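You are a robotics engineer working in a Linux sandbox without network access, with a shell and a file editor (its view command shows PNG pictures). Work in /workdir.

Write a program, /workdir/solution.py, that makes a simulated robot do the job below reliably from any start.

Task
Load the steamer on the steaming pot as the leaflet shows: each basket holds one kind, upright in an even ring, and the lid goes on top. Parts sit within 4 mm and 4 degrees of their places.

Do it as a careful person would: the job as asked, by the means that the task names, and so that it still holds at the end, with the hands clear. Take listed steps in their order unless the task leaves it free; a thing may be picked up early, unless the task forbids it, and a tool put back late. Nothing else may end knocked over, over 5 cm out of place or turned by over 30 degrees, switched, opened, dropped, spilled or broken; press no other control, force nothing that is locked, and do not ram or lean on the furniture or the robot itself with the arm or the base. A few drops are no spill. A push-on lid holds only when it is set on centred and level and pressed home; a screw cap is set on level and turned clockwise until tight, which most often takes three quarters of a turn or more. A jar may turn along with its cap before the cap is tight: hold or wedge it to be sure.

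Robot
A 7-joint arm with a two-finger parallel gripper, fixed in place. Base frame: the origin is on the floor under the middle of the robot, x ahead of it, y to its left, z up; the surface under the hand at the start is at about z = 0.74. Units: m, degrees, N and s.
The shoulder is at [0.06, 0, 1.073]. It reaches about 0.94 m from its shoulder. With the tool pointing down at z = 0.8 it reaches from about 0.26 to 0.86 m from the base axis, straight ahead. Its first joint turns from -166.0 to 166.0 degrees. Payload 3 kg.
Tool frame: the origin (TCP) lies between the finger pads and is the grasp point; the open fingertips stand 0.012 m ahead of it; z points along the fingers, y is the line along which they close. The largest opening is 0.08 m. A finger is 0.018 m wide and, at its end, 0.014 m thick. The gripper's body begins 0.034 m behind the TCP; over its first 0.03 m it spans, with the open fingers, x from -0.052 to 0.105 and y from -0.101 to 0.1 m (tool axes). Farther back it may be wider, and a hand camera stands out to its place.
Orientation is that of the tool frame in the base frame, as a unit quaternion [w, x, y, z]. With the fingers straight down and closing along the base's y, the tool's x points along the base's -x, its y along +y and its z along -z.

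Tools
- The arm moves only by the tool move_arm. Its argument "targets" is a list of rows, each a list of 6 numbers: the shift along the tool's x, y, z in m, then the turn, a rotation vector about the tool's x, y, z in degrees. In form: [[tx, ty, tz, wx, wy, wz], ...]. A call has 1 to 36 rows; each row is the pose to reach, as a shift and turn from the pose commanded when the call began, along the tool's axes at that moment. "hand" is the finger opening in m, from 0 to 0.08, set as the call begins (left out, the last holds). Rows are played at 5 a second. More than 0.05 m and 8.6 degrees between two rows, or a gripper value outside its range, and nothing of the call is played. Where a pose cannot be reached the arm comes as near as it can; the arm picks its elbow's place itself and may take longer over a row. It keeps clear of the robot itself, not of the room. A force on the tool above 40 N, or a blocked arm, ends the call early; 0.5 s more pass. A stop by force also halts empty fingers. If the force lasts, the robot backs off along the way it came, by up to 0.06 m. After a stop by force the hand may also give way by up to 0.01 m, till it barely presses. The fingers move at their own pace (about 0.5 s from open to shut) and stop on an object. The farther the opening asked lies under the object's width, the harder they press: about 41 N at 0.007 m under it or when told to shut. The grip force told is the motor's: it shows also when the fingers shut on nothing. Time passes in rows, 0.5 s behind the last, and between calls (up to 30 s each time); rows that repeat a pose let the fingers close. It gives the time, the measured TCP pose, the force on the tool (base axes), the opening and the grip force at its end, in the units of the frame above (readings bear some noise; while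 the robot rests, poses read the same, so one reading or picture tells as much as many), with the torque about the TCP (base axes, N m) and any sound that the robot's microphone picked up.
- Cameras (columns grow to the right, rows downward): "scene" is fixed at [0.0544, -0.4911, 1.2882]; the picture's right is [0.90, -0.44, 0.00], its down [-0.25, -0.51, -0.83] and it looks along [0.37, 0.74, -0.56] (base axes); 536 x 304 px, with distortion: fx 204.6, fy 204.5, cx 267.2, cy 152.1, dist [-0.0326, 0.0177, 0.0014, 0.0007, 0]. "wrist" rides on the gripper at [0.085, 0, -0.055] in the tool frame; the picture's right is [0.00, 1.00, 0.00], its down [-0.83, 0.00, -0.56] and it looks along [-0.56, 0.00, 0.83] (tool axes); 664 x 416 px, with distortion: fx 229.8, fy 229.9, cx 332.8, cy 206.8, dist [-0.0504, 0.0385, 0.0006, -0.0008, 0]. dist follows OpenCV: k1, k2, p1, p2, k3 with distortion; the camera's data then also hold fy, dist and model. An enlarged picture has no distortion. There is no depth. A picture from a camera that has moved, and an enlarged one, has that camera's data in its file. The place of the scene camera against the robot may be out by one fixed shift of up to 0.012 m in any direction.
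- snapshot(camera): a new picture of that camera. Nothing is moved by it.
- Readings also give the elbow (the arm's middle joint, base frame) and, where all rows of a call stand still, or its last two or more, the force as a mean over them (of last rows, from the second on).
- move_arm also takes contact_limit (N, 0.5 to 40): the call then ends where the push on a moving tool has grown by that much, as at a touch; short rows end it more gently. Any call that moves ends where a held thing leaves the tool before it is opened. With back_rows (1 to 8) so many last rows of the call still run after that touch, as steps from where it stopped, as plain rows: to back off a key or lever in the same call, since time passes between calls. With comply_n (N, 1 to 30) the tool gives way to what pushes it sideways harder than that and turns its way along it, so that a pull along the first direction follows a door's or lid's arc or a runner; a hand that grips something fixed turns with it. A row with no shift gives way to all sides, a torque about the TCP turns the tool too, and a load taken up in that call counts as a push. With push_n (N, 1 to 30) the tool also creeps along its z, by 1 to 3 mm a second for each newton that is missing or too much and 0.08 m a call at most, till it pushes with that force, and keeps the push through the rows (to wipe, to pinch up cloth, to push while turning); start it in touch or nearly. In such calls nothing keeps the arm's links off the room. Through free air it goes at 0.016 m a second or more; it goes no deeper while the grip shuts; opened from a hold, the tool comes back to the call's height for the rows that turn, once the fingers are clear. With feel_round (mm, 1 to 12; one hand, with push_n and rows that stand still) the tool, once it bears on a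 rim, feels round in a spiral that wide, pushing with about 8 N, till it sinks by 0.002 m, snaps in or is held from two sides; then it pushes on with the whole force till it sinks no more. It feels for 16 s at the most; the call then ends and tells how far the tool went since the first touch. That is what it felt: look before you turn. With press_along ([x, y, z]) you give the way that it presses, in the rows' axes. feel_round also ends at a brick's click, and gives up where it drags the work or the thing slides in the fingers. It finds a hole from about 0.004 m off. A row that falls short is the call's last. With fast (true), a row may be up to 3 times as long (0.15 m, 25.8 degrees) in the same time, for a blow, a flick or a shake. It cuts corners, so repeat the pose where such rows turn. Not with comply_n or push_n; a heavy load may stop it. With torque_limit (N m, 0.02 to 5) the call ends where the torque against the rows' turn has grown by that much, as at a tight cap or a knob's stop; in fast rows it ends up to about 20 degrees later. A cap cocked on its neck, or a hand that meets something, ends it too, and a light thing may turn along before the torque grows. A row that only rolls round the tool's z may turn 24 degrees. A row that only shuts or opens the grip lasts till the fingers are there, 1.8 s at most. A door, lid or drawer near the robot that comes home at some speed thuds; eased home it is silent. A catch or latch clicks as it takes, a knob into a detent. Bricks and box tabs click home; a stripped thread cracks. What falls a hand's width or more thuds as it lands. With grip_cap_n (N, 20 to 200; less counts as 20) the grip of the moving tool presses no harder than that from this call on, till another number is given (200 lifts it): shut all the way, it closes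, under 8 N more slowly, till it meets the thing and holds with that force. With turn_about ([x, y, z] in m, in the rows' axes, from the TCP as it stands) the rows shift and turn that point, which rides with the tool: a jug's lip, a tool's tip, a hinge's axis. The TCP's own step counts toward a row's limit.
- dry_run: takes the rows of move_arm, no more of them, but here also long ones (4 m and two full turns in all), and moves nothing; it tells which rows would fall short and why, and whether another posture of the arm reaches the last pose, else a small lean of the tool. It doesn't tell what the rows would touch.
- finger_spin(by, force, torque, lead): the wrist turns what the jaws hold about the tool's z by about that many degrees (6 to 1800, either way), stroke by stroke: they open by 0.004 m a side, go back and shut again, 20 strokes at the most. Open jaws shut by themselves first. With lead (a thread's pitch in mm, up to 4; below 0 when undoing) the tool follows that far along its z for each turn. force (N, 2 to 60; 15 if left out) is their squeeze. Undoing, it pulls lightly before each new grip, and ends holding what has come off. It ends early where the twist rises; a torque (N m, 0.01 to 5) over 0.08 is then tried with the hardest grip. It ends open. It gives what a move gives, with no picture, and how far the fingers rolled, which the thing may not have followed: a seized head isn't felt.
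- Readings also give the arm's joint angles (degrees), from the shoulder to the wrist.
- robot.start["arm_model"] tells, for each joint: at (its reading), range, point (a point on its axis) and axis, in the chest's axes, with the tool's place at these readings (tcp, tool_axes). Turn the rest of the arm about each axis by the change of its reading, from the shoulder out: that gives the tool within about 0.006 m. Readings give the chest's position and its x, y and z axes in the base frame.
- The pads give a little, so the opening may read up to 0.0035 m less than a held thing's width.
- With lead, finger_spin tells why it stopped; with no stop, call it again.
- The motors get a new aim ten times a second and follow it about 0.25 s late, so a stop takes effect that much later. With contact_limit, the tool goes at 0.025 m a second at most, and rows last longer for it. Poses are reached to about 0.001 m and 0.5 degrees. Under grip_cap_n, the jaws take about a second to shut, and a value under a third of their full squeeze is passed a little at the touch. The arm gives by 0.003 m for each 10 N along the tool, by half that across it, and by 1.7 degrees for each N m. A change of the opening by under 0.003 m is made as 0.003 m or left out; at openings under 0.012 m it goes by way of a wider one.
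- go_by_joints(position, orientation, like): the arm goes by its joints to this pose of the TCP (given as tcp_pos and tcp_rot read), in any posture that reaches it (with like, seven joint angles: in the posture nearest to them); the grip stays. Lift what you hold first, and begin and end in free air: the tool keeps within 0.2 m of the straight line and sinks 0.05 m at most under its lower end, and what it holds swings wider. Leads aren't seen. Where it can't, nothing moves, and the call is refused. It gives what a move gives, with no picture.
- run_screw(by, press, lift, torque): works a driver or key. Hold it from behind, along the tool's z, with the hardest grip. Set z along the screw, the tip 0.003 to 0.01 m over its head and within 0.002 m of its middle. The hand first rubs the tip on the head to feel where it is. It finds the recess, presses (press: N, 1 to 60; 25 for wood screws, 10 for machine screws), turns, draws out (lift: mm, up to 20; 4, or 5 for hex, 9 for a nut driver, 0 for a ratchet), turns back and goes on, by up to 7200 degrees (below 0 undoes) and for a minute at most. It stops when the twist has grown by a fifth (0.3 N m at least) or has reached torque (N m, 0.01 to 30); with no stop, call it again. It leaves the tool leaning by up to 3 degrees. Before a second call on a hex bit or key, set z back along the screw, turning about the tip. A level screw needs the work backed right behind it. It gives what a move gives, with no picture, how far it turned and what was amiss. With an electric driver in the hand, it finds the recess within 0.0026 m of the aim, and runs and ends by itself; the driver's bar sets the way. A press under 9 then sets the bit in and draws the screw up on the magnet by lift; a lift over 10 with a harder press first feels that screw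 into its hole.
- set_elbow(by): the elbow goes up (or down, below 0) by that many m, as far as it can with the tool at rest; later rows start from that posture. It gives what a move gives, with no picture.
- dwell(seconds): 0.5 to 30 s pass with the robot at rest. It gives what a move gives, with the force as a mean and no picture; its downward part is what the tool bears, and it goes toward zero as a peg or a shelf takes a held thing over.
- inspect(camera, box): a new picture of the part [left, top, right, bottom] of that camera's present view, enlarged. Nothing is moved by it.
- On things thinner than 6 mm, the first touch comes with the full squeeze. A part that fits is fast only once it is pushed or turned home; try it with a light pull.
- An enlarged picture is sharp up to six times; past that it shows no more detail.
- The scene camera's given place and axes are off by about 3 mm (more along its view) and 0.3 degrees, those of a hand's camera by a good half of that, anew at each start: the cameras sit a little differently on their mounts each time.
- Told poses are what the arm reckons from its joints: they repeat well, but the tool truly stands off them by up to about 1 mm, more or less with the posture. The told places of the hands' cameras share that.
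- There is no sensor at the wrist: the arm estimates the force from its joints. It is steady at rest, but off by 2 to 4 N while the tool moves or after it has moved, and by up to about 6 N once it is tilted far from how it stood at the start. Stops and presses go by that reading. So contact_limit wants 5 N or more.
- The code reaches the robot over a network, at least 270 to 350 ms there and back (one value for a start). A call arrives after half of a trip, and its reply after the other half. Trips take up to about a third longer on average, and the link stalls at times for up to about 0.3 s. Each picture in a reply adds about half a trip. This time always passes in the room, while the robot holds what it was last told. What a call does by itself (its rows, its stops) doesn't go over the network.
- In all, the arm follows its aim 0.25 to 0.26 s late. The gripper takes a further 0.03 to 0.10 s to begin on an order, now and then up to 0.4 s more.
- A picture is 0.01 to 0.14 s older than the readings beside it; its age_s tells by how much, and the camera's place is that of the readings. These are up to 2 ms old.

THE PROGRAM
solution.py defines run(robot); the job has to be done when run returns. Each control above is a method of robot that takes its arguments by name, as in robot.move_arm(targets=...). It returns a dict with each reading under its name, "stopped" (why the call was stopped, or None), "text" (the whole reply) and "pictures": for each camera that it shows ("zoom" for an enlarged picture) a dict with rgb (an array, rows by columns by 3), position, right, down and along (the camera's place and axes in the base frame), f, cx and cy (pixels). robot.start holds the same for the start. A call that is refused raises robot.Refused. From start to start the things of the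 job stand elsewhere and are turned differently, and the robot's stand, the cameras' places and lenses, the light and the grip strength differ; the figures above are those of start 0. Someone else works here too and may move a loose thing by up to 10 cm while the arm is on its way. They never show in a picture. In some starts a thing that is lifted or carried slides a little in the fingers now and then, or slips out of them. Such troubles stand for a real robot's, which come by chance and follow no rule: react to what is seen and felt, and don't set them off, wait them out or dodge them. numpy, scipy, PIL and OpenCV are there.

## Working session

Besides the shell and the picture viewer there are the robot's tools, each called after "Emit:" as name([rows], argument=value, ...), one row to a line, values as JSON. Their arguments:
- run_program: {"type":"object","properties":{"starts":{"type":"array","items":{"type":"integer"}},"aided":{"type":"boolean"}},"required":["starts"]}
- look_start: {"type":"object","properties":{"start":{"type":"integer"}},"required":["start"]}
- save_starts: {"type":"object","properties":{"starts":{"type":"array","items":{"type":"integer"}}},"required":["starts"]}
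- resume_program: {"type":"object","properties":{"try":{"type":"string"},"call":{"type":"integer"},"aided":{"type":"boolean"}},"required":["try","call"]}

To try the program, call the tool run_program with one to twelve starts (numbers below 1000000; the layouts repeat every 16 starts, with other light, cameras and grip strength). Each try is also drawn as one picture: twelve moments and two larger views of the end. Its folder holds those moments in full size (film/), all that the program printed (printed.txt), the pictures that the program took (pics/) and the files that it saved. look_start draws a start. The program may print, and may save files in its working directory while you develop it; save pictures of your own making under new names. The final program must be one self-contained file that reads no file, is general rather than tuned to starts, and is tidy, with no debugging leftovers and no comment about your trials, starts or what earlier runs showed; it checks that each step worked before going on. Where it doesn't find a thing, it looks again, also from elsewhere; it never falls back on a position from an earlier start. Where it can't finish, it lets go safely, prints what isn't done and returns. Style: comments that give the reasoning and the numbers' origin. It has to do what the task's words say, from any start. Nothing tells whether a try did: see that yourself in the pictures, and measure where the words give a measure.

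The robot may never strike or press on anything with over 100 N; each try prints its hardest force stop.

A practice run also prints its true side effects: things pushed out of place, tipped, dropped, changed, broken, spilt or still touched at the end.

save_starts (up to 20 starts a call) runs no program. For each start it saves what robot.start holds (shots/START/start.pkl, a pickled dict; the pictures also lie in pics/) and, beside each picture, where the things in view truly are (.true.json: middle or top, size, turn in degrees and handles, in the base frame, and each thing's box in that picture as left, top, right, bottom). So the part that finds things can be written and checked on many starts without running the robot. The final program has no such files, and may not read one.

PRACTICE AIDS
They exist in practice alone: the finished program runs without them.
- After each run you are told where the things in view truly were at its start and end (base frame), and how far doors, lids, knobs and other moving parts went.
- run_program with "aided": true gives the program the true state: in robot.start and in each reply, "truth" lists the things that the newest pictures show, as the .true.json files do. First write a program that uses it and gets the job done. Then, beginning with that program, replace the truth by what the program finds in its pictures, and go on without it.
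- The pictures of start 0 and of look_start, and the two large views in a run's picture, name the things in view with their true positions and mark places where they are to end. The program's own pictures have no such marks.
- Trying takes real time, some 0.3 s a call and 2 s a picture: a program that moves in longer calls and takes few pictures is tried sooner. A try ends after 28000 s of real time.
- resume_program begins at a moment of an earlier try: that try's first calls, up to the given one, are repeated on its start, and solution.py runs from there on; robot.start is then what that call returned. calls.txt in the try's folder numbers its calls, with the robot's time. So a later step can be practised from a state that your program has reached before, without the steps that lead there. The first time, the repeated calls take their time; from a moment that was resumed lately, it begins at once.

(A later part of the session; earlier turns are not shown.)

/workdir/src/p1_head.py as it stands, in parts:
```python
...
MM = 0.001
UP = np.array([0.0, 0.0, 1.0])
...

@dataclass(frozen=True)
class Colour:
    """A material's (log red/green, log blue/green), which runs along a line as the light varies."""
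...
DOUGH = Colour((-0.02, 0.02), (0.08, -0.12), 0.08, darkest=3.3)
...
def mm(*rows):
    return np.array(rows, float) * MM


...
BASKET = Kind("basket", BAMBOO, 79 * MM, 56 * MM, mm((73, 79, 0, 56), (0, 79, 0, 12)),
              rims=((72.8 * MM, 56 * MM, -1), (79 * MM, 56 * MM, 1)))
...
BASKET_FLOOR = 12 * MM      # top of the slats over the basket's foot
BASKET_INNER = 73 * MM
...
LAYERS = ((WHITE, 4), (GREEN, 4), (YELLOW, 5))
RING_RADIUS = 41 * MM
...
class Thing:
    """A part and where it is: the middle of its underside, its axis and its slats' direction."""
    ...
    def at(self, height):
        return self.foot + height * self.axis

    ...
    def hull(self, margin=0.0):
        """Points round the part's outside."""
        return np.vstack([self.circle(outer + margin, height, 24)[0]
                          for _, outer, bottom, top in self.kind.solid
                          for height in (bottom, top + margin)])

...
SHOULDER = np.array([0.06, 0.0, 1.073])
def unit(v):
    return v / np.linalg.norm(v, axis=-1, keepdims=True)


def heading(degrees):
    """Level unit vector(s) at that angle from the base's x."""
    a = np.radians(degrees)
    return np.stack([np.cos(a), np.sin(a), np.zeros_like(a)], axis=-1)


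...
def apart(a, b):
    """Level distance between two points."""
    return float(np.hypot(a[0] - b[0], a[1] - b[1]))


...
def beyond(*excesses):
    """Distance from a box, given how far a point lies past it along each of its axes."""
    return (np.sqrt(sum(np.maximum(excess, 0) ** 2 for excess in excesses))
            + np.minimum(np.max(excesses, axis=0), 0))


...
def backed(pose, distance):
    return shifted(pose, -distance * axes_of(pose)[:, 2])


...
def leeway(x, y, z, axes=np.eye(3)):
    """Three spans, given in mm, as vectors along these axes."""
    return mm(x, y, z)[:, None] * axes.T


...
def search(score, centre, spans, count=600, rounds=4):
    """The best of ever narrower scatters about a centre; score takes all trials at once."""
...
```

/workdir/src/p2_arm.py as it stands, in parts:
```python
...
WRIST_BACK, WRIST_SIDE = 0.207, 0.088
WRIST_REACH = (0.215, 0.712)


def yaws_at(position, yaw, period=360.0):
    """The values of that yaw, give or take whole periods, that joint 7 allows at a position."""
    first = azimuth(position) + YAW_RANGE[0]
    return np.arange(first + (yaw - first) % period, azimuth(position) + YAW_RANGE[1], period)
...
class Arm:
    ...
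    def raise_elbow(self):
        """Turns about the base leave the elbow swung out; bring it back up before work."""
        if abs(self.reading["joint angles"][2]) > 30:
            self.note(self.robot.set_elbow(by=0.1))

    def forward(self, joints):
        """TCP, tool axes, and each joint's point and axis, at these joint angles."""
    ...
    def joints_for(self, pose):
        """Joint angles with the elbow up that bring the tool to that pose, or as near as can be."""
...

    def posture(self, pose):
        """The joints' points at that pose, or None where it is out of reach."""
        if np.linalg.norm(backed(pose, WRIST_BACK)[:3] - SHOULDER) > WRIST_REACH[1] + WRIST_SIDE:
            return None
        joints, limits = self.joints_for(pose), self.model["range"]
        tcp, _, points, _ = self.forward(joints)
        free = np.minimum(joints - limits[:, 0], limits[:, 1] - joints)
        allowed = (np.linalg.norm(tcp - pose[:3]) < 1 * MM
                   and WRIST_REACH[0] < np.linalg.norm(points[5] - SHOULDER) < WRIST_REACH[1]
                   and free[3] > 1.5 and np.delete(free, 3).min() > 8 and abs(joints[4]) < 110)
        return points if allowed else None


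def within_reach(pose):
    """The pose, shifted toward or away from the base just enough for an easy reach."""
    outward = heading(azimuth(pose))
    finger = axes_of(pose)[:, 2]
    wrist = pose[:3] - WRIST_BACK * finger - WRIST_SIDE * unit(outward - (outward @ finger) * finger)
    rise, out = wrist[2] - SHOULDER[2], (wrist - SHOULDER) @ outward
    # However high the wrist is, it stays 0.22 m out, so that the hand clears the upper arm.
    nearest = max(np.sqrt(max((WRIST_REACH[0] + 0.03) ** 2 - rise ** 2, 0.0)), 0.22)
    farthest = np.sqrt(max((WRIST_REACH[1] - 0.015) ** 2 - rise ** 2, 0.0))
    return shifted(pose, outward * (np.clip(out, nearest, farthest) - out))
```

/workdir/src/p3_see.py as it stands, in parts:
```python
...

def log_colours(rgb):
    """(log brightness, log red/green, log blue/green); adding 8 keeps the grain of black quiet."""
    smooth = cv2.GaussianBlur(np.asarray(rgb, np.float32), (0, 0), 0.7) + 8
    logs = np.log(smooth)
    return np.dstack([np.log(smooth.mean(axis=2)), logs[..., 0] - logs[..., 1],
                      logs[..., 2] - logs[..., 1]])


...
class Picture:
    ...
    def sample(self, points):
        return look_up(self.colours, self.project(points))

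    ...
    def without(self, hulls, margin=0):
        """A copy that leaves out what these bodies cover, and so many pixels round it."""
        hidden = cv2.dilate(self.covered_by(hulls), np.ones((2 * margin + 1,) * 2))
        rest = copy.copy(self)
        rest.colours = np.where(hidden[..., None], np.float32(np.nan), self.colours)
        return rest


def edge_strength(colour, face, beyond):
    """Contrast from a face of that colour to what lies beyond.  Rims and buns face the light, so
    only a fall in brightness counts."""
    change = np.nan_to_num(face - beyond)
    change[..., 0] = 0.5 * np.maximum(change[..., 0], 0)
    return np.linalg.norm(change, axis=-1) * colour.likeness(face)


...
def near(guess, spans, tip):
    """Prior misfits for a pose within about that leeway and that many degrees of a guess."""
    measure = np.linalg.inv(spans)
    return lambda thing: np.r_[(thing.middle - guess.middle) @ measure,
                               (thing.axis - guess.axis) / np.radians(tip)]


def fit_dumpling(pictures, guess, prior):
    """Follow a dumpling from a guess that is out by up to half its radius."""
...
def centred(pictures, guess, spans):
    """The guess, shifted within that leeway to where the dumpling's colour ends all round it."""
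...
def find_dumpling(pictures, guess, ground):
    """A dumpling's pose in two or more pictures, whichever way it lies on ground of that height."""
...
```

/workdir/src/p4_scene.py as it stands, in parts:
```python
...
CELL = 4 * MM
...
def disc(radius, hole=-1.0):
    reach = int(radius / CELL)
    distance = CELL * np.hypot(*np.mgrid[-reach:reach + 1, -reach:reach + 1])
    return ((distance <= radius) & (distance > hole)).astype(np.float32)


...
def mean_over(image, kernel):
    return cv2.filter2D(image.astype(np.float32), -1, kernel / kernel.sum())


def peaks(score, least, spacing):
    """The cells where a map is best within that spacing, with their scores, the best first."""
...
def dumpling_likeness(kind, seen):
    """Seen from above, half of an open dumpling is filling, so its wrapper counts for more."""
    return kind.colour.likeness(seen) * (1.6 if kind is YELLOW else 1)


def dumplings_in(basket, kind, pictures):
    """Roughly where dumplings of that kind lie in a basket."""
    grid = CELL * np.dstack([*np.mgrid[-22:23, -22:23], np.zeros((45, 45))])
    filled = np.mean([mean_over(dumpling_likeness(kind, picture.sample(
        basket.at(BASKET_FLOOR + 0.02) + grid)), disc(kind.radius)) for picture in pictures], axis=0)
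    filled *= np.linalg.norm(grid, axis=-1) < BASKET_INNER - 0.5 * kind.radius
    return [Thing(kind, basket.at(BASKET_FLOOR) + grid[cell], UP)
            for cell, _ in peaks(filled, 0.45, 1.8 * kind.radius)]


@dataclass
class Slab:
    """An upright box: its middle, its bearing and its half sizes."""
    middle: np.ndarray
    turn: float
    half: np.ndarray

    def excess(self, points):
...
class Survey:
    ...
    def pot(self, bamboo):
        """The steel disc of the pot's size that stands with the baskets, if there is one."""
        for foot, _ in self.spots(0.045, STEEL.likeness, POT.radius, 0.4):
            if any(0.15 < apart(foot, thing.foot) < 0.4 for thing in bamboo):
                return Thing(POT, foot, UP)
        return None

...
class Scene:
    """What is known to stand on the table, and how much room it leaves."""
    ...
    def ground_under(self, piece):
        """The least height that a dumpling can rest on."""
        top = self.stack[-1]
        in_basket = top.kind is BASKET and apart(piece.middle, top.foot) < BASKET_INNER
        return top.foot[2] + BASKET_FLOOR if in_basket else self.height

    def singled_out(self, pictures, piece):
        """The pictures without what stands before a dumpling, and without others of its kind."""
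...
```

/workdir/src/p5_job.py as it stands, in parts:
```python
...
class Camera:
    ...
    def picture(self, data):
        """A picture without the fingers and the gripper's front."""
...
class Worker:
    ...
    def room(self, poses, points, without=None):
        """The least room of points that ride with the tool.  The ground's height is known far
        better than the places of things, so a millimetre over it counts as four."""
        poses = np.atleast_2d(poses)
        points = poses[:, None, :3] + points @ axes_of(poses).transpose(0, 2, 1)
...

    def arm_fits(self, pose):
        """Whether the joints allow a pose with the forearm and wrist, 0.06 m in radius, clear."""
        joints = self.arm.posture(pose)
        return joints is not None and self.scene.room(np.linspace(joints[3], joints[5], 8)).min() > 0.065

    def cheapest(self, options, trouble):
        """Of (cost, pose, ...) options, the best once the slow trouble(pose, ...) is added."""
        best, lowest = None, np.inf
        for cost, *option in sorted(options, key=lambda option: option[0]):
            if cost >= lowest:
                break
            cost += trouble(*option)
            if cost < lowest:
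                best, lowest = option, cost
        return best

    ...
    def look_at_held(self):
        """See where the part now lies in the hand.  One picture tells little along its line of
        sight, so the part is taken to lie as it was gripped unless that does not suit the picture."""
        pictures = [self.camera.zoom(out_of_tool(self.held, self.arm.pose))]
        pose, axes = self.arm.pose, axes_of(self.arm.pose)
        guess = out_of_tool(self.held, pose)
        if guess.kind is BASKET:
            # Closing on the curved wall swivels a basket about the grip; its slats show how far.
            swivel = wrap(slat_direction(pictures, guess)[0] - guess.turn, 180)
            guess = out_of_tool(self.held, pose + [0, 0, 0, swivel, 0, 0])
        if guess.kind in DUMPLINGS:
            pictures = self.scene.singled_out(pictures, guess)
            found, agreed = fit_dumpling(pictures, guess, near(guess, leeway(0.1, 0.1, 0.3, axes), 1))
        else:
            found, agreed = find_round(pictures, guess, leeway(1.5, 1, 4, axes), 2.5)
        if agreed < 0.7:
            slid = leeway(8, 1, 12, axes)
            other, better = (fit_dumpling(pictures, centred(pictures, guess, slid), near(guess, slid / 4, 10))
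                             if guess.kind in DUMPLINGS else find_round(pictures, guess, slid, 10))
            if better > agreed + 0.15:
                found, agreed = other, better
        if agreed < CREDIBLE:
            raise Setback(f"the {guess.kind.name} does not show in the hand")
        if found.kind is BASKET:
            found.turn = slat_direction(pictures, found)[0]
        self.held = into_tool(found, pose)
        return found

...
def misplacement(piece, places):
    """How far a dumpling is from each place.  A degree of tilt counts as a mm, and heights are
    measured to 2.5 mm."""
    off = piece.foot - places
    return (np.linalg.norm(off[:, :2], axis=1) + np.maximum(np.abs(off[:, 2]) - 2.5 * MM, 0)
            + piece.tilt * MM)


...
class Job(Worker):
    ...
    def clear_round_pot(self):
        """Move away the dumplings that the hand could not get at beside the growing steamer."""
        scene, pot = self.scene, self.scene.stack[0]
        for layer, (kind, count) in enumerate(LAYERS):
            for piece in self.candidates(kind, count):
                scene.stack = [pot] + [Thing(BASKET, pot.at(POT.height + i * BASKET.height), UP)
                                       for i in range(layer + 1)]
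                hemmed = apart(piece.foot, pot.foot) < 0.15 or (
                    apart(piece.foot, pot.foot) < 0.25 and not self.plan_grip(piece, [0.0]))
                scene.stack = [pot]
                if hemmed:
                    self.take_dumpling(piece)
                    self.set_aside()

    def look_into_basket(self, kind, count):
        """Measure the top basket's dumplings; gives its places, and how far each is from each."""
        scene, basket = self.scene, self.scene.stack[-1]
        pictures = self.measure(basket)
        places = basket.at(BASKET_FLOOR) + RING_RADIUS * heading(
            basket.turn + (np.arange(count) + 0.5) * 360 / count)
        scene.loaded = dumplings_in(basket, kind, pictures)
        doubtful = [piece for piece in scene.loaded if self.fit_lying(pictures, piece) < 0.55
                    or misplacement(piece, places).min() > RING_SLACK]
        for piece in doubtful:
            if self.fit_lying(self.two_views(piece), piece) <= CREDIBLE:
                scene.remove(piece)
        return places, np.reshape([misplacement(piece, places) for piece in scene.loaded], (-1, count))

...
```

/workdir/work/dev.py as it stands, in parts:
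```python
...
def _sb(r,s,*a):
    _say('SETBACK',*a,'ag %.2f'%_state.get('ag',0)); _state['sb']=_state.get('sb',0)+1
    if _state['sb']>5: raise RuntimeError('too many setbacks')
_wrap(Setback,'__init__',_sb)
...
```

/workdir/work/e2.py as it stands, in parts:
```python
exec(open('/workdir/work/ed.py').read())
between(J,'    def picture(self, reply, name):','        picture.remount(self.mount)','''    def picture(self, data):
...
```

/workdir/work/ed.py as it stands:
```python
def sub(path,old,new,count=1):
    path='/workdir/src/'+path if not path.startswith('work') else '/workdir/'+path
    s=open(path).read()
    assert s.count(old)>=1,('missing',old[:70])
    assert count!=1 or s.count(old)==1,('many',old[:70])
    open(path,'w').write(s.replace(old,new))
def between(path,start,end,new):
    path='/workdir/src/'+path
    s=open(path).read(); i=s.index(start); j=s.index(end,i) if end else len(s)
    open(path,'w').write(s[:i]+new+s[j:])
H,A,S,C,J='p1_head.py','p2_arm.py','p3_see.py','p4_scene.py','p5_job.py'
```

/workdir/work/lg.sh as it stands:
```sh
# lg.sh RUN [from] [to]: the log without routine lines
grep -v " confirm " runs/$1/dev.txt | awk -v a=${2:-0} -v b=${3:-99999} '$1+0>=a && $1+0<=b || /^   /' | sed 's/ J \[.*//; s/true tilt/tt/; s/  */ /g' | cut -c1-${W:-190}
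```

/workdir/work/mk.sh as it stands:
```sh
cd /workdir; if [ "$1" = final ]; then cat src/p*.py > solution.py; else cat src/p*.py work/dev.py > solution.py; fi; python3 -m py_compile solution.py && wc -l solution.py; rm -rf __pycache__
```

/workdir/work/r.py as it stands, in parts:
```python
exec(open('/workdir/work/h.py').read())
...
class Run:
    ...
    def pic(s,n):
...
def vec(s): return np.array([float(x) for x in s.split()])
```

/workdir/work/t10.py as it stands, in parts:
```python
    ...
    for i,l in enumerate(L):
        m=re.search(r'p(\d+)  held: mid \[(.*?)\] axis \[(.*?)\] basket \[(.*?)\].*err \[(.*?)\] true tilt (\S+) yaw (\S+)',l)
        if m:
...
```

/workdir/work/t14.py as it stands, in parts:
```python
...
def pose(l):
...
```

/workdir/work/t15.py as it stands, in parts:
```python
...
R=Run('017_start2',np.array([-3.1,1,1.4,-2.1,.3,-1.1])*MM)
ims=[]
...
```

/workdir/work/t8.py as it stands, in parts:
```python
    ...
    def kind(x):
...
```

View /workdir/work/b.png

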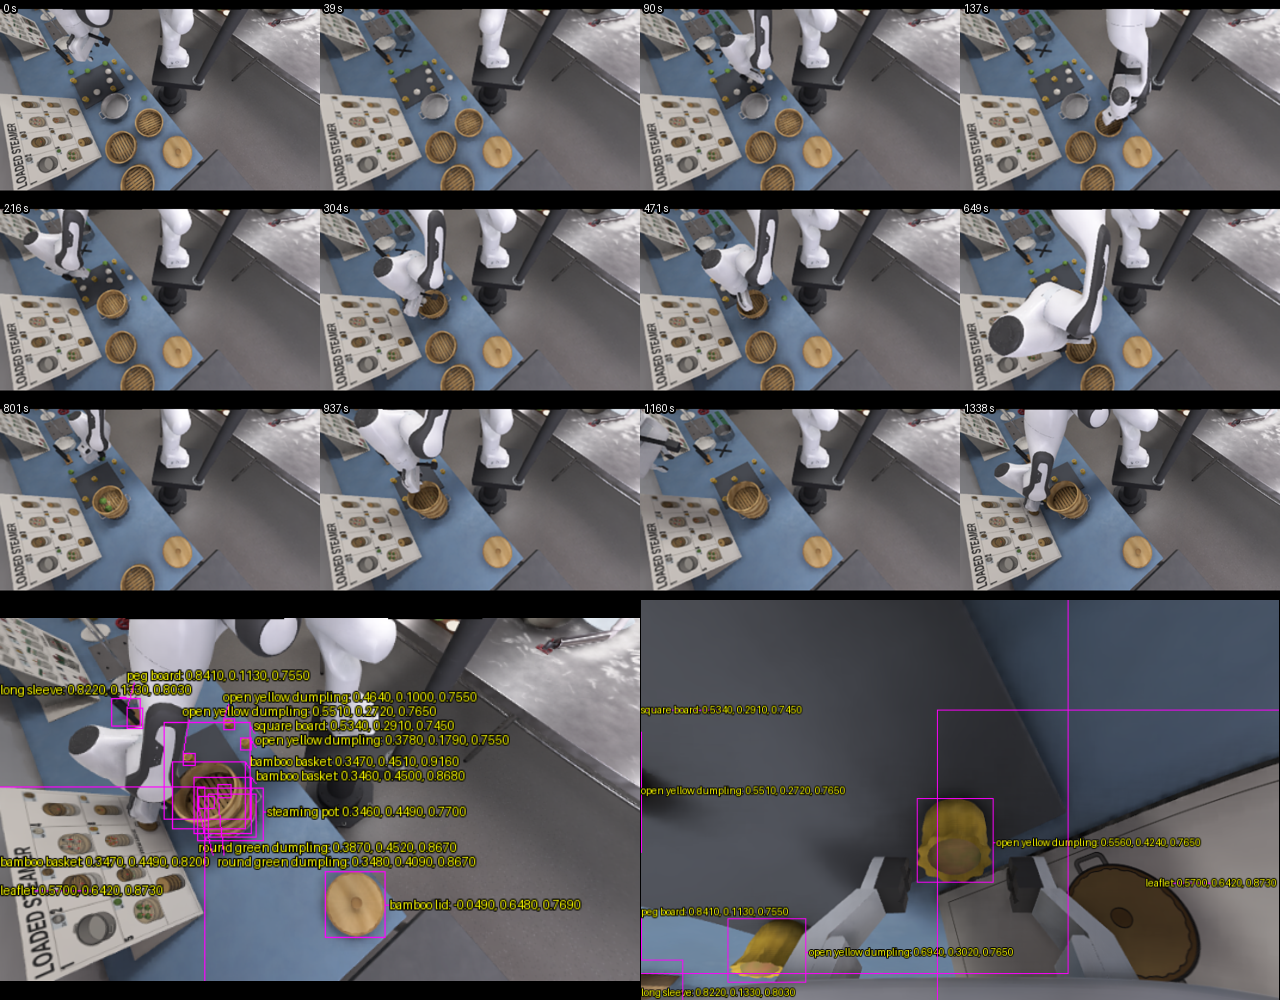

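```bash
cd /workdir && cat > /tmp/e3.py <<'E'
exec(open('/workdir/work/ed.py').read())
between(A,'    def posture(self, pose):','def within_reach','''    def posture(self, pose):
        """The middles of balls that fill the forearm at that pose, or None if it is out of reach."""
        if np.linalg.norm(backed(pose, WRIST_BACK)[:3] - SHOULDER) > WRIST_REACH[1] + WRIST_SIDE:
            return None
        joints, limits = self.joints_for(pose), self.model["range"]
        tcp, tool, points, axes = self.forward(joints)
        free = np.minimum(joints - limits[:, 0], limits[:, 1] - joints)
        if not (np.linalg.norm(tcp - pose[:3]) < 1 * MM
                and WRIST_REACH[0] < np.linalg.norm(points[5] - SHOULDER) < WRIST_REACH[1]
                and free[3] > 1.5 and np.delete(free, 3).min() > 8 and abs(joints[4]) < 110):
            return None
        balls = points[5] + FOREARM @ [axes[5], unit(points[3] - points[5])]
        # The arm picks its elbow's place itself, which turns the wrist about the tool a little.
        swings = Rotation.from_rotvec(np.outer([-20, 0, 20], tool[:, 2]), degrees=True).as_matrix()
        return tcp + ((balls - tcp) @ swings).reshape(-1, 3)


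''')
sub(A,'''WRIST_REACH = (0.215, 0.712)
''','''WRIST_REACH = (0.215, 0.712)
# The forearm bulges to one side of the wrist.  Balls of 55 mm radius fill it: each lies so far
# along joint 6's axis, and so far toward the elbow.
FOREARM = mm((0, 0), (45, 0), (85, 0), (80, 55), (75, 110), (50, 165), (0, 220), (0, 280))
FOREARM_RADIUS = 55 * MM
''')
sub(A,'["joint angles"][2]) > 30','["joint angles"][2]) > 22')
between(J,'    def arm_fits(','    def cheapest','''    def arm_fits(self, pose):
        """Whether the joints allow a pose with the forearm clear of everything."""
        balls = self.arm.posture(pose)
        return balls is not None and self.scene.room(balls).min() > FOREARM_RADIUS + 12 * MM

''')
sub(J,'apart(piece.foot, pot.foot) < 0.25 and not','apart(piece.foot, pot.foot) < 0.32 and not')
between(C,'def dumplings_in(','@dataclass\nclass Slab','''def dumplings_in(basket, kind, pictures):
    """Roughly where dumplings of that kind lie in a basket.  Each one found is left out of the
    pictures before the next is looked for."""
    grid = CELL * np.dstack([*np.mgrid[-22:23, -22:23], np.zeros((45, 45))])
    within = np.linalg.norm(grid, axis=-1) < BASKET_INNER - 0.5 * kind.radius
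    found = []
    for _ in range(dict(LAYERS)[kind]):
        filled = within * np.mean([mean_over(dumpling_likeness(kind, picture.sample(
            basket.at(BASKET_FLOOR + 0.02) + grid)), disc(kind.radius)) for picture in pictures], axis=0)
        for cell, _ in peaks(filled, 0.4, 1.0):
            guess = Thing(kind, basket.at(BASKET_FLOOR) + grid[cell], UP)
            found.append(centred(pictures, guess, leeway(16, 16, 2)))
            pictures = [picture.without([found[-1].hull(2 * MM)]) for picture in pictures]
    return found


''')
sub(J,'''            slid = leeway(8, 1, 12, axes)
            other, better = (fit_dumpling(pictures, centred(pictures, guess, slid), near(guess, slid / 4, 10))
''','''            slid = leeway(3, 1, 14, axes)
            other, better = (fit_dumpling(pictures, centred(pictures, guess, slid), near(guess, slid / 4, 1))
''')
sub(S,'''def edge_strength(colour, face, beyond):
    """Contrast from a face of that colour to what lies beyond.  Rims and buns face the light, so
    only a fall in brightness counts."""
    change = np.nan_to_num(face - beyond)
    change[..., 0] = 0.5 * np.maximum(change[..., 0], 0)
''','''def edge_strength(colour, face, beyond):
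    """Contrast from a face of that colour to what lies beyond.  Rims and buns face the light, so
    only a fall in brightness counts; but the leaflet is whiter still than a white bun."""
    change = np.nan_to_num(face - beyond)
    change[..., 0] = np.maximum(0.5 * change[..., 0], -RISE * change[..., 0] * (colour is DOUGH))
''')
sub(S,'def log_colours','RISE = 0.3\ndef log_colours')
E
python3 /tmp/e3.py && cat > work/t17.py <<'E'
exec(open('/workdir/work/r.py').read())
import sys
from multiprocessing import Pool
def mount(name):
    l=[x for x in open('/workdir/runs/%s/dev.txt'%name) if 'SURVEY' in x][0]; return vec(re.search(r'mount \[([^\]]*)\]',l)[1])*MM
def cases(name):
    n=0; out=[]
    for l in open('/workdir/runs/%s/dev.txt'%name):
        if 'STACKED' in l: n+=1
        m=re.search(r'p(\d+) measure basket \[([^\]]*)\] tilt \S+ turn (\S+)',l)
        if m: last=(int(m[1]),vec(m[2])*MM,float(m[3]))
        if ' RING ' in l: out.append((name,n,*last))
    return out
names=sys.argv[1].split(','); R={k:Run(k,mount(k)) for k in names}; RISE=float(sys.argv[3]) if len(sys.argv)>3 else RISE
def one(c):
    name,n,p,foot,turn=c; kind,count=LAYERS[n-1]
    pics=[R[name].pic(p-1),R[name].pic(p)]
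    sc=Scene(); b=Thing(BASKET,foot,UP,turn); sc.stack=[b]
    P=b.at(BASKET_FLOOR)+RING_RADIUS*heading(b.turn+(np.arange(count)+.5)*360/count)
    t0=time.time(); sc.loaded=dumplings_in(b,kind,pics); fits=[]
    for g in sc.loaded:
        f,a=find_dumpling(sc.singled_out(pics,g),g,sc.ground_under(g)); d=apart(f.foot,g.foot)*1e3
        if a>.4: g.foot,g.axis=f.foot,f.axis
        fits.append((f,a,d))
    return '%s p%d %s %.1fs '%(name[-2:],p,kind.name[0],time.time()-t0)+' '.join('%s t%.0f a%.2f d%.0f'%(np.round((t.foot-min(P,key=lambda p:apart(p,t.foot)))*1e3,1),t.tilt,a,d) for t,a,d in fits)
if __name__=='__main__':
    C=[c for k in names for c in cases(k) if str(c[1]) in sys.argv[2]]
    with Pool(2) as pool:
        for r in pool.map(one,C): print(r)
E
export OMP_NUM_THREADS=1 OPENBLAS_NUM_THREADS=1; python3 work/t17.py 017_start4,017_start2 13; python3 work/t17.py 017_start4,017_start2 1 0; python3 work/t15.py
```

```text
t4 p33 w 0.0s 
t4 p40 w 0.3s [-0.3  1.  -0.1] t0 a0.71 d3
t4 p47 w 0.7s [-0.1  1.2  0. ] t0 a0.72 d3 [-0.   0.2  0. ] t0 a0.72 d1
t4 p54 w 1.0s [ 0.  -0.   0.3] t0 a0.96 d1 [ 0.4 -1.   0.7] t0 a0.90 d2 [-0.1  1.1  0.1] t0 a0.64 d2
t4 p61 w 1.4s [ 0.4 -0.8  0.7] t0 a0.99 d2 [-0.2  1.3  0.3] t0 a0.75 d3 [0.1 0.4 0.5] t0 a0.90 d2 [-0.1  0.2  0.2] t0 a0.72 d2
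t4 p111 y 0.0s 
t4 p118 y 0.4s [-0.7 -0.5  1.1] t0 a0.62 d3
t4 p125 y 0.9s [0.2 0.5 1. ] t0 a0.57 d3 [-0.8 -0.1  1. ] t0 a0.60 d3
t4 p132 y 1.4s [-1.4 -0.4  1.3] t0 a0.93 d6 [-0.4  0.3  1.4] t0 a0.90 d3 [-1.   0.1  2.1] t0 a0.75 d3
t4 p141 y 1.8s [-0.2  0.6  1.3] t0 a0.62 d3 [0.8 0.6 1.4] t0 a0.58 d4 [0.3 0.2 1.8] t0 a0.64 d3 [-0.6 -0.4  1.5] t0 a0.58 d3
t4 p152 y 2.3s [-1.  -0.1  0.5] t0 a0.96 d3 [-0.4  0.1  0.5] t0 a0.81 d0 [-0.7  0.4  1.3] t0 a0.78 d5 [-0.1  0.5  0.9] t0 a0.83 d4 [0.2 0.9 1.6] t0 a0.85 d2
t4 p165 y 2.4s [-0.1  0.1  1.2] t0 a0.71 d4 [0.4 0.1 1.5] t0 a0.69 d4 [1.2 0.6 1.7] t0 a0.65 d5 [ 0.4 -0.2  2. ] t0 a0.61 d3 [ 0.  -0.   2.1] t0 a0.58 d3
t2 p33 w 0.0s 
t2 p74 w 0.0s 
t2 p81 w 0.3s [-3.2  0.   0.6] t0 a0.76 d2
t2 p89 w 0.4s [-0.3  0.1  1.3] t0 a0.93 d1
t2 p96 w 0.8s [0.1 0.5 0.6] t0 a0.85 d1 [-0.2 -0.   0.4] t0 a0.75 d3
t2 p103 w 1.0s [1.2 0.3 1.6] t0 a0.94 d3 [-0.  -0.3  1.1] t0 a0.97 d2 [0.2 0.2 1. ] t0 a0.75 d3
t2 p110 w 1.4s [1.3 0.5 1. ] t0 a0.99 d2 [0.2 0.4 0.7] t0 a0.81 d1 [0.5 0.1 0.4] t0 a0.93 d1 [-0.1 -0.1  0.4] t0 a0.76 d2
t2 p161 y 0.0s 
t2 p179 y 0.0s 
t2 p198 y 0.0s 
t2 p217 y 0.0s 
t2 p235 y 0.0s 
t4 p33 w 0.0s 
t4 p40 w 0.3s [-0.3  1.  -0.1] t0 a0.71 d3
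t4 p47 w 0.7s [-0.1  1.2  0. ] t0 a0.72 d3 [-0.1  0.2 -0. ] t0 a0.72 d1
t4 p54 w 1.1s [ 0.  -0.   0.3] t0 a0.96 d1 [ 0.4 -1.   0.7] t0 a0.90 d2 [-0.1  1.1  0.1] t0 a0.64 d2
t4 p61 w 1.5s [ 0.4 -0.8  0.7] t0 a0.99 d2 [-0.2  1.3  0.3] t0 a0.75 d3 [0.1 0.4 0.5] t0 a0.90 d2 [-0.1  0.2  0.2] t0 a0.72 d2
t2 p33 w 0.0s 
t2 p74 w 0.0s 
t2 p81 w 0.3s [-3.2  0.   0.6] t0 a0.76 d2
t2 p89 w 0.4s [-0.3  0.1  1.3] t0 a0.93 d1
t2 p96 w 0.9s [0.1 0.5 0.6] t0 a0.85 d1 [-0.2 -0.   0.4] t0 a0.76 d3
t2 p103 w 1.2s [1.2 0.3 1.6] t0 a0.94 d3 [-0.  -0.3  1.1] t0 a0.97 d2 [0.2 0.2 1. ] t0 a0.75 d3
t2 p110 w 1.6s [1.3 0.5 1. ] t0 a0.99 d2 [0.2 0.4 0.6] t0 a0.81 d1 [0.5 0.1 0.4] t0 a0.92 d2 [-0.1 -0.1  0.4] t0 a0.76 d2
38 0.972972972972973
79 0.9459459459459459
94 0.9210526315789473
```

```bash
cd /workdir && cat > /tmp/e4.py <<'E'
exec(open('/workdir/work/ed.py').read())
sub(S,'RISE = 0.3\n','')
sub(S,'-RISE *','-0.3 *')
sub(J,'''measured to 2.5 mm."""''','''measured to 3 mm."""''')
sub(J,'np.abs(off[:, 2]) - 2.5 * MM','np.abs(off[:, 2]) - 3 * MM')
sub(J,'piece) < 0.55','piece) < 0.5')
sub('work/dev.py',"_state['sb']>5","_state['sb']>4")
E
python3 /tmp/e4.py; sed -i 's/; RISE=.*$//' work/t17.py; sh work/mk.sh
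```

```text
1901 solution.py
```

Emit:
run_program(starts=[0,5,6,9], aided=true)

```text
start 0: the program ran to its end; ended at 1337 s after 701 calls; force stops 0; side effects: none; picture: runs/018_start0/film.png
truly, at the start (base frame, m): steaming pot middle [0.58, 0.03, 0.77], turned -90.0 degrees; bamboo basket middle [0.65, 0.23, 0.768], turned -93.0 degrees; white bun middle [0.702, -0.085, 0.762], turned -111.0 degrees; white bun middle [0.84, -0.243, 0.756], turned -92.0 degrees; white bun middle [0.637, -0.334, 0.766], turned -18.0 degrees; white bun middle [0.417, 0.045, 0.756], turned 104.0 degrees; bamboo basket middle [0.75, 0.429, 0.768], turned -103.0 degrees; round green dumpling middle [0.611, -0.109, 0.764], turned 98.0 degrees; round green dumpling middle [0.459, -0.152, 0.764], turned -125.0 degrees; round green dumpling middle [0.506, -0.403, 0.754], turned 149.0 degrees; round green dumpling middle [0.374, -0.155, 0.754], turned 163.0 degrees; bamboo basket middle [0.45, 0.225, 0.768], turned -10.0 degrees; open yellow dumpling middle [0.431, -0.349, 0.765], turned 13.0 degrees; open yellow dumpling middle [0.74, -0.198, 0.756], turned 91.0 degrees; open yellow dumpling middle [0.727, 0.06, 0.755], turned 168.0 degrees; open yellow dumpling middle [0.769, -0.273, 0.755], turned -147.0 degrees
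truly, at the end (base frame, m): steaming pot middle [0.58, 0.03, 0.77], turned -90.0 degrees; bamboo basket middle [0.58, 0.031, 0.82], turned -90.0 degrees; bamboo basket middle [0.58, 0.031, 0.916], turned -90.0 degrees; bamboo basket middle [0.581, 0.029, 0.868], turned -91.0 degrees; bamboo lid middle [0.58, 0.029, 0.965], turned -93.0 degrees; leaflet middle [0.888, 0.086, 0.873], turned -95.0 degrees
At the ring of 4 white buns: the white bun is not where it was; looking again.
At the ring of 5 yellow dumplings: a yellow dumpling is missing; looking again.
The steamer is loaded.
real 1102

start 5: the program ran to its end; ended at 1206 s after 666 calls; force stops 0; side effects: none; picture: runs/018_start5/film.png
truly, at the start (base frame, m): steaming pot middle [0.351, 0.384, 0.77], turned -48.0 degrees; bamboo basket middle [0.246, 0.588, 0.768], turned -46.0 degrees; white bun middle [0.693, 0.331, 0.756], turned 91.0 degrees; white bun middle [0.656, 0.175, 0.766], turned 163.0 degrees; white bun middle [0.606, 0.226, 0.766], turned 119.0 degrees; white bun middle [0.268, 0.218, 0.756], turned -159.0 degrees; bamboo basket middle [0.133, 0.809, 0.768], turned 26.0 degrees; round green dumpling middle [0.364, 0.206, 0.764], turned -64.0 degrees; round green dumpling middle [0.193, 0.32, 0.754], turned 27.0 degrees; round green dumpling middle [0.472, 0.097, 0.764], turned 18.0 degrees; round green dumpling middle [0.482, 0.264, 0.764], turned -140.0 degrees; bamboo basket middle [0.127, 0.445, 0.768], turned 41.0 degrees; open yellow dumpling middle [0.592, 0.319, 0.765], turned -173.0 degrees; open yellow dumpling middle [0.758, 0.17, 0.755], turned 115.0 degrees; open yellow dumpling middle [0.473, 0.376, 0.755], turned -130.0 degrees; open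 yellow dumpling middle [0.411, 0.038, 0.755], turned -158.0 degrees
truly, at the end (base frame, m): steaming pot middle [0.351, 0.384, 0.77], turned -48.0 degrees; bamboo basket middle [0.352, 0.385, 0.82], turned -50.0 degrees; bamboo basket middle [0.35, 0.384, 0.916], turned -48.0 degrees; bamboo basket middle [0.351, 0.384, 0.868], turned 131.0 degrees; bamboo lid middle [0.352, 0.384, 0.965], turned -60.0 degrees; leaflet middle [0.536, 0.627, 0.873], turned -44.0 degrees
At the ring of 4 white buns: the white bun is not where it was; looking again.
The steamer is loaded.
real 1015

start 6: the program ran to its end; ended at 1527 s after 847 calls; force stops 0; side effects: none; picture: runs/018_start6/film.png
truly, at the start (base frame, m): steaming pot middle [0.461, 0.425, 0.77], turned -46.0 degrees; bamboo basket middle [0.364, 0.612, 0.768], turned -45.0 degrees; white bun middle [0.757, 0.427, 0.756], turned 63.0 degrees; white bun middle [0.622, 0.193, 0.766], turned 75.0 degrees; white bun middle [0.433, 0.173, 0.756], turned 60.0 degrees; white bun middle [0.332, 0.325, 0.756], turned -114.0 degrees; bamboo basket middle [0.23, 0.746, 0.768], turned -5.0 degrees; round green dumpling middle [0.672, 0.105, 0.764], turned 130.0 degrees; round green dumpling middle [0.551, 0.226, 0.764], turned -179.0 degrees; round green dumpling middle [0.488, 0.13, 0.754], turned 76.0 degrees; round green dumpling middle [0.851, 0.329, 0.754], turned 141.0 degrees; bamboo basket middle [0.249, 0.468, 0.768], turned 45.0 degrees; open yellow dumpling middle [0.537, 0.371, 0.755], turned -135.0 degrees; open yellow dumpling middle [0.498, 0.26, 0.765], turned 54.0 degrees; open yellow dumpling middle [0.356, 0.218, 0.755], turned 150.0 degrees; open yellow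 dumpling middle [0.454, 0.235, 0.765], turned 60.0 degrees
truly, at the end (base frame, m): steaming pot middle [0.461, 0.425, 0.77], turned -46.0 degrees; bamboo basket middle [0.462, 0.426, 0.82], turned -46.0 degrees; bamboo basket middle [0.462, 0.426, 0.916], turned -45.0 degrees; bamboo basket middle [0.462, 0.425, 0.868], turned -45.0 degrees; open yellow dumpling middle [0.559, 0.058, 0.755], turned -173.0 degrees; open yellow dumpling middle [0.681, 0.179, 0.765], turned 8.0 degrees; open yellow dumpling middle [0.481, 0.462, 0.915], turned 107.0 degrees; open yellow dumpling middle [0.501, 0.419, 0.915], turned 6.0 degrees; open yellow dumpling middle [0.77, 0.098, 0.755], turned 149.0 degrees; bamboo lid middle [0.069, 0.618, 0.769], turned -45.0 degrees; square board middle [0.633, 0.23, 0.745], turned -45.0 degrees; long sleeve middle [0.928, 0.098, 0.803], turned -45.0 degrees; cross trivet middle [0.859, -0.025, 0.746], turned 0.0 degrees; peg board middle [0.948, 0.078, 0.755], turned -45.0 degrees; long sleeve middle [0.967, 0.058, 0.803], turned -45.0 degrees; drip dish middle [1.025, -0.064, 0.754], turned -45.0 degrees
At the ring of 4 green dumplings: the arm stopped: stopped in row 4: the force on the tool changed by as much as was asked; the commanded pose now lies on the row's line, as far along as the tool got; looking again.
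At the ring of 5 yellow dumplings: the yellow dumpling does not show in the hand; looking again.
At the ring of 5 yellow dumplings: the yellow dumpling slipped out of the fingers; looking again.
At the ring of 5 yellow dumplings: a yellow dumpling will not stand up; looking again.
key=lambda piece: apart(piece.foot, free)), free)
    ~~~~~~~~~~^^^^^^^^^^^^^^^^^^^^^^^^^^^^^^^^^^^^^^^^^^^^^^^^^^^^^^^^^^^^^
  File "solution.py", line 1677, in bring
    raise Setback(f"a {piece.kind.name} will not stand up")
          ~~~~~~~^^^^^^^^^^^^^^^^^^^^^^^^^^^^^^^^^^^^^^^^^^
  File "solution.py", line 1860, in g
    r=f(*a,**k); after(r,*a,**k); return r
                 ~~~~~^^^^^^^^^^
  File "solution.py", line 1882, in _sb
    if _state['sb']>4: raise RuntimeError('too many setbacks')
                       ^^^^^^^^^^^^^^^^^^^^^^^^^^^^^^^^^^^^^^^
RuntimeError: too many setbacks

real 1240

start 9: the program ran to its end; ended at 1696 s after 901 calls; force stops 0; side effects: none; picture: runs/018_start9/film.png
truly, at the start (base frame, m): steaming pot middle [0.389, 0.431, 0.77], turned -45.0 degrees; bamboo basket middle [0.293, 0.612, 0.768], turned -45.0 degrees; white bun middle [0.766, 0.332, 0.756], turned 53.0 degrees; white bun middle [0.604, 0.322, 0.766], turned -76.0 degrees; white bun middle [0.492, 0.083, 0.761], turned 31.0 degrees; white bun middle [0.329, 0.206, 0.756], turned 124.0 degrees; bamboo basket middle [0.159, 0.766, 0.768], turned -4.0 degrees; round green dumpling middle [0.42, 0.299, 0.759], turned 28.0 degrees; round green dumpling middle [0.521, 0.442, 0.753], turned 11.0 degrees; round green dumpling middle [0.801, 0.212, 0.754], turned -140.0 degrees; round green dumpling middle [0.208, 0.339, 0.754], turned -48.0 degrees;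 bamboo basket middle [0.159, 0.477, 0.768], turned 35.0 degrees; open yellow dumpling middle [0.573, 0.074, 0.765], turned 143.0 degrees; open yellow dumpling middle [0.568, 0.268, 0.765], turned 87.0 degrees; open yellow dumpling middle [0.398, 0.235, 0.765], turned -171.0 degrees; open yellow dumpling middle [0.472, 0.152, 0.765], turned 162.0 degrees
truly, at the end (base frame, m): steaming pot middle [0.389, 0.431, 0.77], turned -45.0 degrees; bamboo basket middle [0.39, 0.431, 0.82], turned -44.0 degrees; bamboo basket middle [0.389, 0.433, 0.916], turned -46.0 degrees; round green dumpling middle [0.429, 0.432, 0.867], turned -94.0 degrees; bamboo basket middle [0.39, 0.431, 0.868], turned -45.0 degrees; open yellow dumpling middle [0.584, 0.209, 0.765], turned 97.0 degrees; open yellow dumpling middle [0.398, 0.235, 0.765], turned -171.0 degrees; open yellow dumpling middle [0.472, 0.152, 0.765], turned 162.0 degrees; bamboo lid middle [0.014, 0.61, 0.769], turned -38.0 degrees; square board middle [0.562, 0.23, 0.745], turned -45.0 degrees; leaflet middle [0.632, 0.588, 0.873], turned -40.0 degrees; cross trivet middle [0.788, -0.025, 0.746], turned 0.0 degrees; long sleeve middle [0.857, 0.098, 0.803], turned -45.0 degrees
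At making room round the pot: the yellow dumpling is not where it was; looking again.
At the ring of 4 green dumplings: a green dumpling will not stand up; looking again.
At the ring of 4 green dumplings: the green dumpling does not show in the hand; looking again.
At the ring of 4 green dumplings: the green dumpling is not where it was; looking again.
pening)
    ~~~~~~~~^^^^^^^^^
  File "solution.py", line 452, in hand
    self.note(self.robot.move_arm(targets=[[0.0] * 6], hand=float(min(opening, 0.08)),
              ~~~~~~~~~~~~~~~~~~~^^^^^^^^^^^^^^^^^^^^^^^^^^^^^^^^^^^^^^^^^^^^^^^^^^^^^
                                  grip_cap_n=20 if opening > 0 else 200))
                                  ^^^^^^^^^^^^^^^^^^^^^^^^^^^^^^^^^^^^^^
  File "solution.py", line 1889, in g
    if _state.get('calls',0)>900: raise RuntimeError('too many calls')
                                  ^^^^^^^^^^^^^^^^^^^^^^^^^^^^^^^^^^^^
RuntimeError: too many calls

real 1357
```

```bash
cd /workdir; cat > work/odd.py <<'E'
import sys,re
# odd.py RUN [from to]: only the lines out of the ordinary, with the lines just before them
L=[l.rstrip() for l in open('/workdir/runs/%s/dev.txt'%sys.argv[1]) if ' confirm ' not in l or float(l.split()[-1])<.6]
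def odd(l):
    if re.search('SETBACK|STOP|SOUND|fit_lying|confirm',l): return True
    m=re.search(r'err \[([^\]]*)\]',l)
    if m and 'let go' not in l and 'SURVEY' not in l and max(abs(float(x)) for x in m[1].split())>2: return True
    if 'measure' in l and float(re.search(r'tilt (\S+)',l)[1])>2: return True
    if 'held' in l and 'ag' in l and float(re.search(r'ag (\S+)',l)[1])<.6: return True
    if 'Fs' in l and any(5<float(x)<15 for x in re.search(r'Fs \[([^\]]*)',l)[1].replace(',',' ').split()): return True
    if 'RING' in l and any(max(abs(float(x)) for x in v.split()[:2])>1.8 for v in re.findall(r'\[([^\]]*)\]',l)): return True
    return False
def fmt(l): return re.sub(r' +',' ',re.sub(r' J \[.*| turn \S+| yaw \S+','',l).replace('true tilt','tt').replace('[ ','['))[:210]
if len(sys.argv)>3:
    for l in L:
        try: t=float(l.split()[0])
        except Exception: t=last
        last=t
        if float(sys.argv[2])<=t<=float(sys.argv[3]): print(fmt(l))
else:
    for l in L:
        if odd(l): print(fmt(l))
E
for s in 0 5 6 9; do echo "== $s"; python3 work/odd.py 018_start$s; done
```

```text
== 0
 100.2 c51 p22 measure white [701.9 -93.4 749.6] tilt 37.9 ag 1.00 | err [-0.2 1.4 0.2] tt 39
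 173.8 c88 p30 measure yellow [724.3 -196.3 755.8] tilt 91.5 ag 0.90 | err [-0.2 1.9 -0.6] tt 90
 412.9 c203 p58 fit_lying ag 0.11 white [642.1 -206.5 753.3] tilt 8.1
 412.9 c203 p58 SETBACK the white bun is not where it was ag 0.11
 594.8 c297 p90 measure white [839.8 -240.6 739.9] tilt 0.2 ag 0.97 | err [-0.2 2.3 -0.1] tt 0
1166.2 c611 p178 SETBACK a yellow dumpling is missing ag 0.64
== 5
 115.3 c65 p26 measure yellow [485.2 366.6 754.8] tilt 89.1 ag 0.93 | err [0.3 0.6 0. ] tt 90
 204.5 c114 p37 held: mid [1.9 75.5 16.6] axis [-1.1 0.8 -57.3] basket [355.1 384.7 822.2] tilt 1.5 ag 0.76 F 35.0 | err [2.4 0.6 0.2] tt 1
 330.0 c187 p57 took [606. 226.2 766.5 -49.1 0. 0. ] open 56 gap 35.4 F 5.0 Fs [8.3, 5.1] mid [0.7 -0. 1.7]
 417.6 c234 p71 fit_lying ag 0.00 white [656. 176. 750.] tilt 0.0
 417.6 c234 p71 SETBACK the white bun is not where it was ag 0.00
 785.5 c439 p133 took [471.9 97.1 765.5 37.5 0. 0. ] open 52 gap 33.3 F 2.1 Fs [6.3, 1.1, 2.3, 1.7] mid [0.3 0. 2.3]
 988.9 c549 p166 measure yellow [567.9 122.3 765.2] tilt 89.2 ag 0.96 | err [-0.3 0.2 0.4] tt 90
1107.7 c615 p182 fit_lying ag 0.53 yellow [313.6 368.3 901.2] tilt 0.2
1134.3 c629 p186 took [758.3 170.7 757.3 -5.6 0. 0. ] open 45 gap 27.5 F 3.8 Fs [7.2, 3.4] mid [0. 0. 3.8]
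== 6
 151.9 c82 p29 measure yellow [547.7 359.9 754.3] tilt 89.7 ag 0.92 | err [-0.1 -0.1 -0.6] tt 90
 538.6 c294 p89 STOP stopped in row 4: the force on the tool changed by as much as was asked; the commanded pose now lies on the row's line, as far along as the tool got goal [551.9 225.7 765.3 90.7 0. 0. ] at 
 538.6 c294 p89 SETBACK the arm stopped: stopped in row 4: the force on the tool changed by as much as was asked; the commanded pose now lies on the row's line, as far along as the tool got ag 1.00
 670.4 c370 p116 took [488.7 129.9 755.2 41.8 0. 0. ] open 52 gap 32.2 F 4.6 Fs [8.2, 4.4] mid [-0.2 0. 3. ]
 805.2 c445 p136 took [640.5 312.2 766.9 90.1 0. 0. ] open 52 gap 32.8 F 2.9 Fs [8.2, 1.2, 2.2, 2.5] mid [1. 0. 4.4]
 918.1 c505 p154 took [504.1 229.1 766.5 36. -5. 0. ] open 45 gap 26.6 F 1.3 Fs [10.0, 1.0, 0.7, 1.1, 2.1, 1.9] mid [0.7 0. 3.2]
 937.1 c515 p157 fit_lying ag 0.53 yellow [504.1 420.8 899.4] tilt 0.3
 986.0 c542 p166 fit_lying ag 0.50 yellow [503.8 421.1 899.2] tilt 0.2
1058.7 c583 p178 SOUND '0, -0.0001, 1.073]\nchest axes: [[1.0, -0.0002, 0.0], [0.0002, 1.0, -0.0001], [0.0, 0.0001, 1.0]]\nheard: thud\nstopped in row 14: the held thing left the tool; the commanded pose is now
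1065.4 c586 p180 SETBACK the yellow dumpling does not show in the hand ag 0.08
1073.6 c590 p181 SETBACK the yellow dumpling slipped out of the fingers ag 0.08
1152.5 c630 p198 measure yellow [574.3 337.9 764.5] tilt 88.3 ag 0.87 | err [0.8 -0.1 -0. ] tt 90
1189.5 c648 p202 measure yellow [642.2 297.8 764.4] tilt 89.9 ag 0.99 | err [0.5 0.2 -0.6] tt 90
1218.2 c665 p206 measure yellow [654.2 275.9 764.7] tilt 90.5 ag 0.96 | err [0.3 -0.2 -0.4] tt 90
1249.8 c683 p210 measure yellow [661.4 255.6 764.5] tilt 91.8 ag 0.96 | err [1.1 0.8 -0.9] tt 90
1280.6 c702 p214 measure yellow [669.8 238.4 764.8] tilt 89.8 ag 0.97 | err [0.7 -0.3 -0.1] tt 90
1307.0 c719 p216 SETBACK a yellow dumpling will not stand up ag 0.97
1382.8 c760 p234 measure yellow [672.9 227.8 764.3] tilt 89.8 ag 0.83 | err [1. 0.2 -0.6] tt 90
1412.1 c778 p238 measure yellow [677.7 215.3 764.7] tilt 91.9 ag 0.96 | err [1.2 -0.2 -0.8] tt 90
1444.1 c799 p242 measure yellow [681. 202.1 764.4] tilt 89.3 ag 0.96 | err [0.8 -0.3 -0.4] tt 90
1471.4 c816 p246 measure yellow [684.4 187.6 764.4] tilt 90.7 ag 0.97 | err [0.8 0.4 -0.8] tt 90
1499.2 c833 p250 measure yellow [687.6 175.3 764.4] tilt 90.3 ag 0.97 | err [1. 0.1 -0.7] tt 90
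1526.9 c847 p252 SETBACK a yellow dumpling will not stand up ag 0.82
== 9
 90.1 c48 p22 measure green [425.1 294.3 746.2] tilt 29.0 ag 1.00 | err [0.4 0.5 -0.1] tt 27
 123.1 c65 p26 measure green [528.8 434.8 763.8] tilt 134.7 ag 1.00 | err [0.1 -0.3 0.6] tt 135
 155.6 c82 p30 fit_lying ag 0.11 yellow [568. 268. 750.] tilt 0.0
 155.6 c82 p30 SETBACK the yellow dumpling is not where it was ag 0.11
 430.8 c228 p79 measure white [496.8 88. 747.3] tilt 27.9 ag 1.00 | err [-0.5 -0.3 0.5] tt 27
 677.9 c362 p115 took [208.6 339.4 757.2 14.3 0. 0. ] open 52 gap 34.6 F 1.9 Fs [4.8, 11.1] mid [0.1 0. 4.2]
 711.5 c378 p120 measure green [675.8 241. 770.9] tilt 113.7 ag 0.81 | err [2. 1.1 2.1] tt 135
 745.6 c398 p124 fit_lying ag 0.47 green [668. 281.5 758. ] tilt 38.5
 745.6 c398 p124 measure green [668. 281.5 758. ] tilt 38.5 ag 0.47 | err [4.1 -4.5 6.4] tt 135
 754.4 c403 p126 confirm ag 0.43
 781.7 c420 p128 fit_lying ag 0.42 green [662.4 265.3 764.1] tilt 87.3
 781.7 c420 p128 measure green [662.4 265.3 764.1] tilt 87.3 ag 0.42 | err [5.8 -3.1 1.7] tt 135
 790.5 c425 p130 confirm ag 0.51
 813.2 c438 p132 measure green [676.4 252.9 760.1] tilt 45.1 ag 0.92 | err [-6.4 -2. 7.3] tt 135
 843.9 c455 p136 measure green [671.8 252.8 759.5] tilt 49.7 ag 0.69 | err [-6.2 0.9 5.9] tt 135
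 872.0 c470 p138 SETBACK a green dumpling will not stand up ag 1.00
 948.1 c508 p155 measure green [666. 260. 760.1] tilt 0.0 ag 0.96 | err [0. 0. 10.6] tt 180
 967.4 c519 p158 SETBACK the green dumpling does not show in the hand ag 0.42
1061.7 c565 p176 measure green [180.1 456.4 750.1] tilt 0.1 ag 0.83 | err [0.1 0.5 10.6] tt 180
1078.7 c576 p179 held: mid [-0. 0. 1.9] axis [-0.4 0.1 -57.3] green [348.9 431.9 902.5] tilt 0.3 ag 0.43 F 2.0 | err [-0.1 -0.1 10. ] tt 180
1108.3 c592 p185 measure green [348.4 431.8 862.6] tilt 0.2 ag 0.96 | err [0.4 -0.2 10.1] tt 180
1127.2 c602 p188 held: mid [-3.4 0. 8.7] axis [-0.8 0.1 -57.3] green [345.2 432.9 899.3] tilt 0.7 ag 0.56 F 2.6 | err [-3. -0.2 6.8] tt 180
1156.9 c618 p194 measure green [350.5 432. 862.6] tilt 0.1 ag 0.90 | err [0.4 0. 10.1] tt 180
1174.5 c627 p196 held: mid [-2.6 0. 6.4] axis [-0.9 0.4 -57.3] green [351.9 431.3 900.1] tilt 1.0 ag 0.66 F 1.5 | err [3.1 0.4 6.6] tt 180
1199.3 c639 p200 RING [-2.4 -0.3 10.9] t0 [-1.4 0.2 -1.1] t0 [-0.1 0.2 -1.3] t0
1205.6 c643 p202 measure green [346.2 430.8 862.6] tilt 0.2 ag 0.97 | err [0.2 -0.2 10.1] tt 180
1224.8 c653 p205 held: mid [-3.3 0. 8. ] axis [-0.5 -0.3 -57.3] green [345.4 431.9 898.9] tilt 0.3 ag 0.61 F 1.5 | err [-2.6 -0.1 6.4] tt 180
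1248.5 c665 p209 RING [2.5 0.9 11.1] t0 [-1.6 0. -0.6] t0 [-0.4 0. -0.7] t0
1254.8 c669 p211 measure green [348.8 430.5 863.5] tilt 18.7 ag 0.82 | err [1.8 0.9 10.3] tt 180
1297.6 c691 p215 measure green [190.1 368. 748.3] tilt 40.8 ag 0.61 | err [-5.4 -0. 6.3] tt 135
1309.0 c697 p217 confirm ag 0.57
1334.1 c711 p219 fit_lying ag 0.39 green [170.1 375.2 743.3] tilt 5.2
1334.1 c711 p219 SETBACK the green dumpling is not where it was ag 0.39
1416.9 c752 p237 measure green [165.1 373.3 749. ] tilt 42.1 ag 0.86 | err [-0.4 -6.3 6.7] tt 135
1448.3 c770 p241 measure green [174.8 379.7 750.6] tilt 50.2 ag 1.00 | err [-4.5 -5.8 6.9] tt 135
1479.8 c788 p245 measure green [173.4 377.1 750.9] tilt 51.5 ag 0.89 | err [-1.6 -7.8 6.9] tt 135
1511.2 c806 p249 measure green [170.5 392.3 763. ] tilt 131.4 ag 1.00 | err [0.2 1. 0.4] tt 135
```

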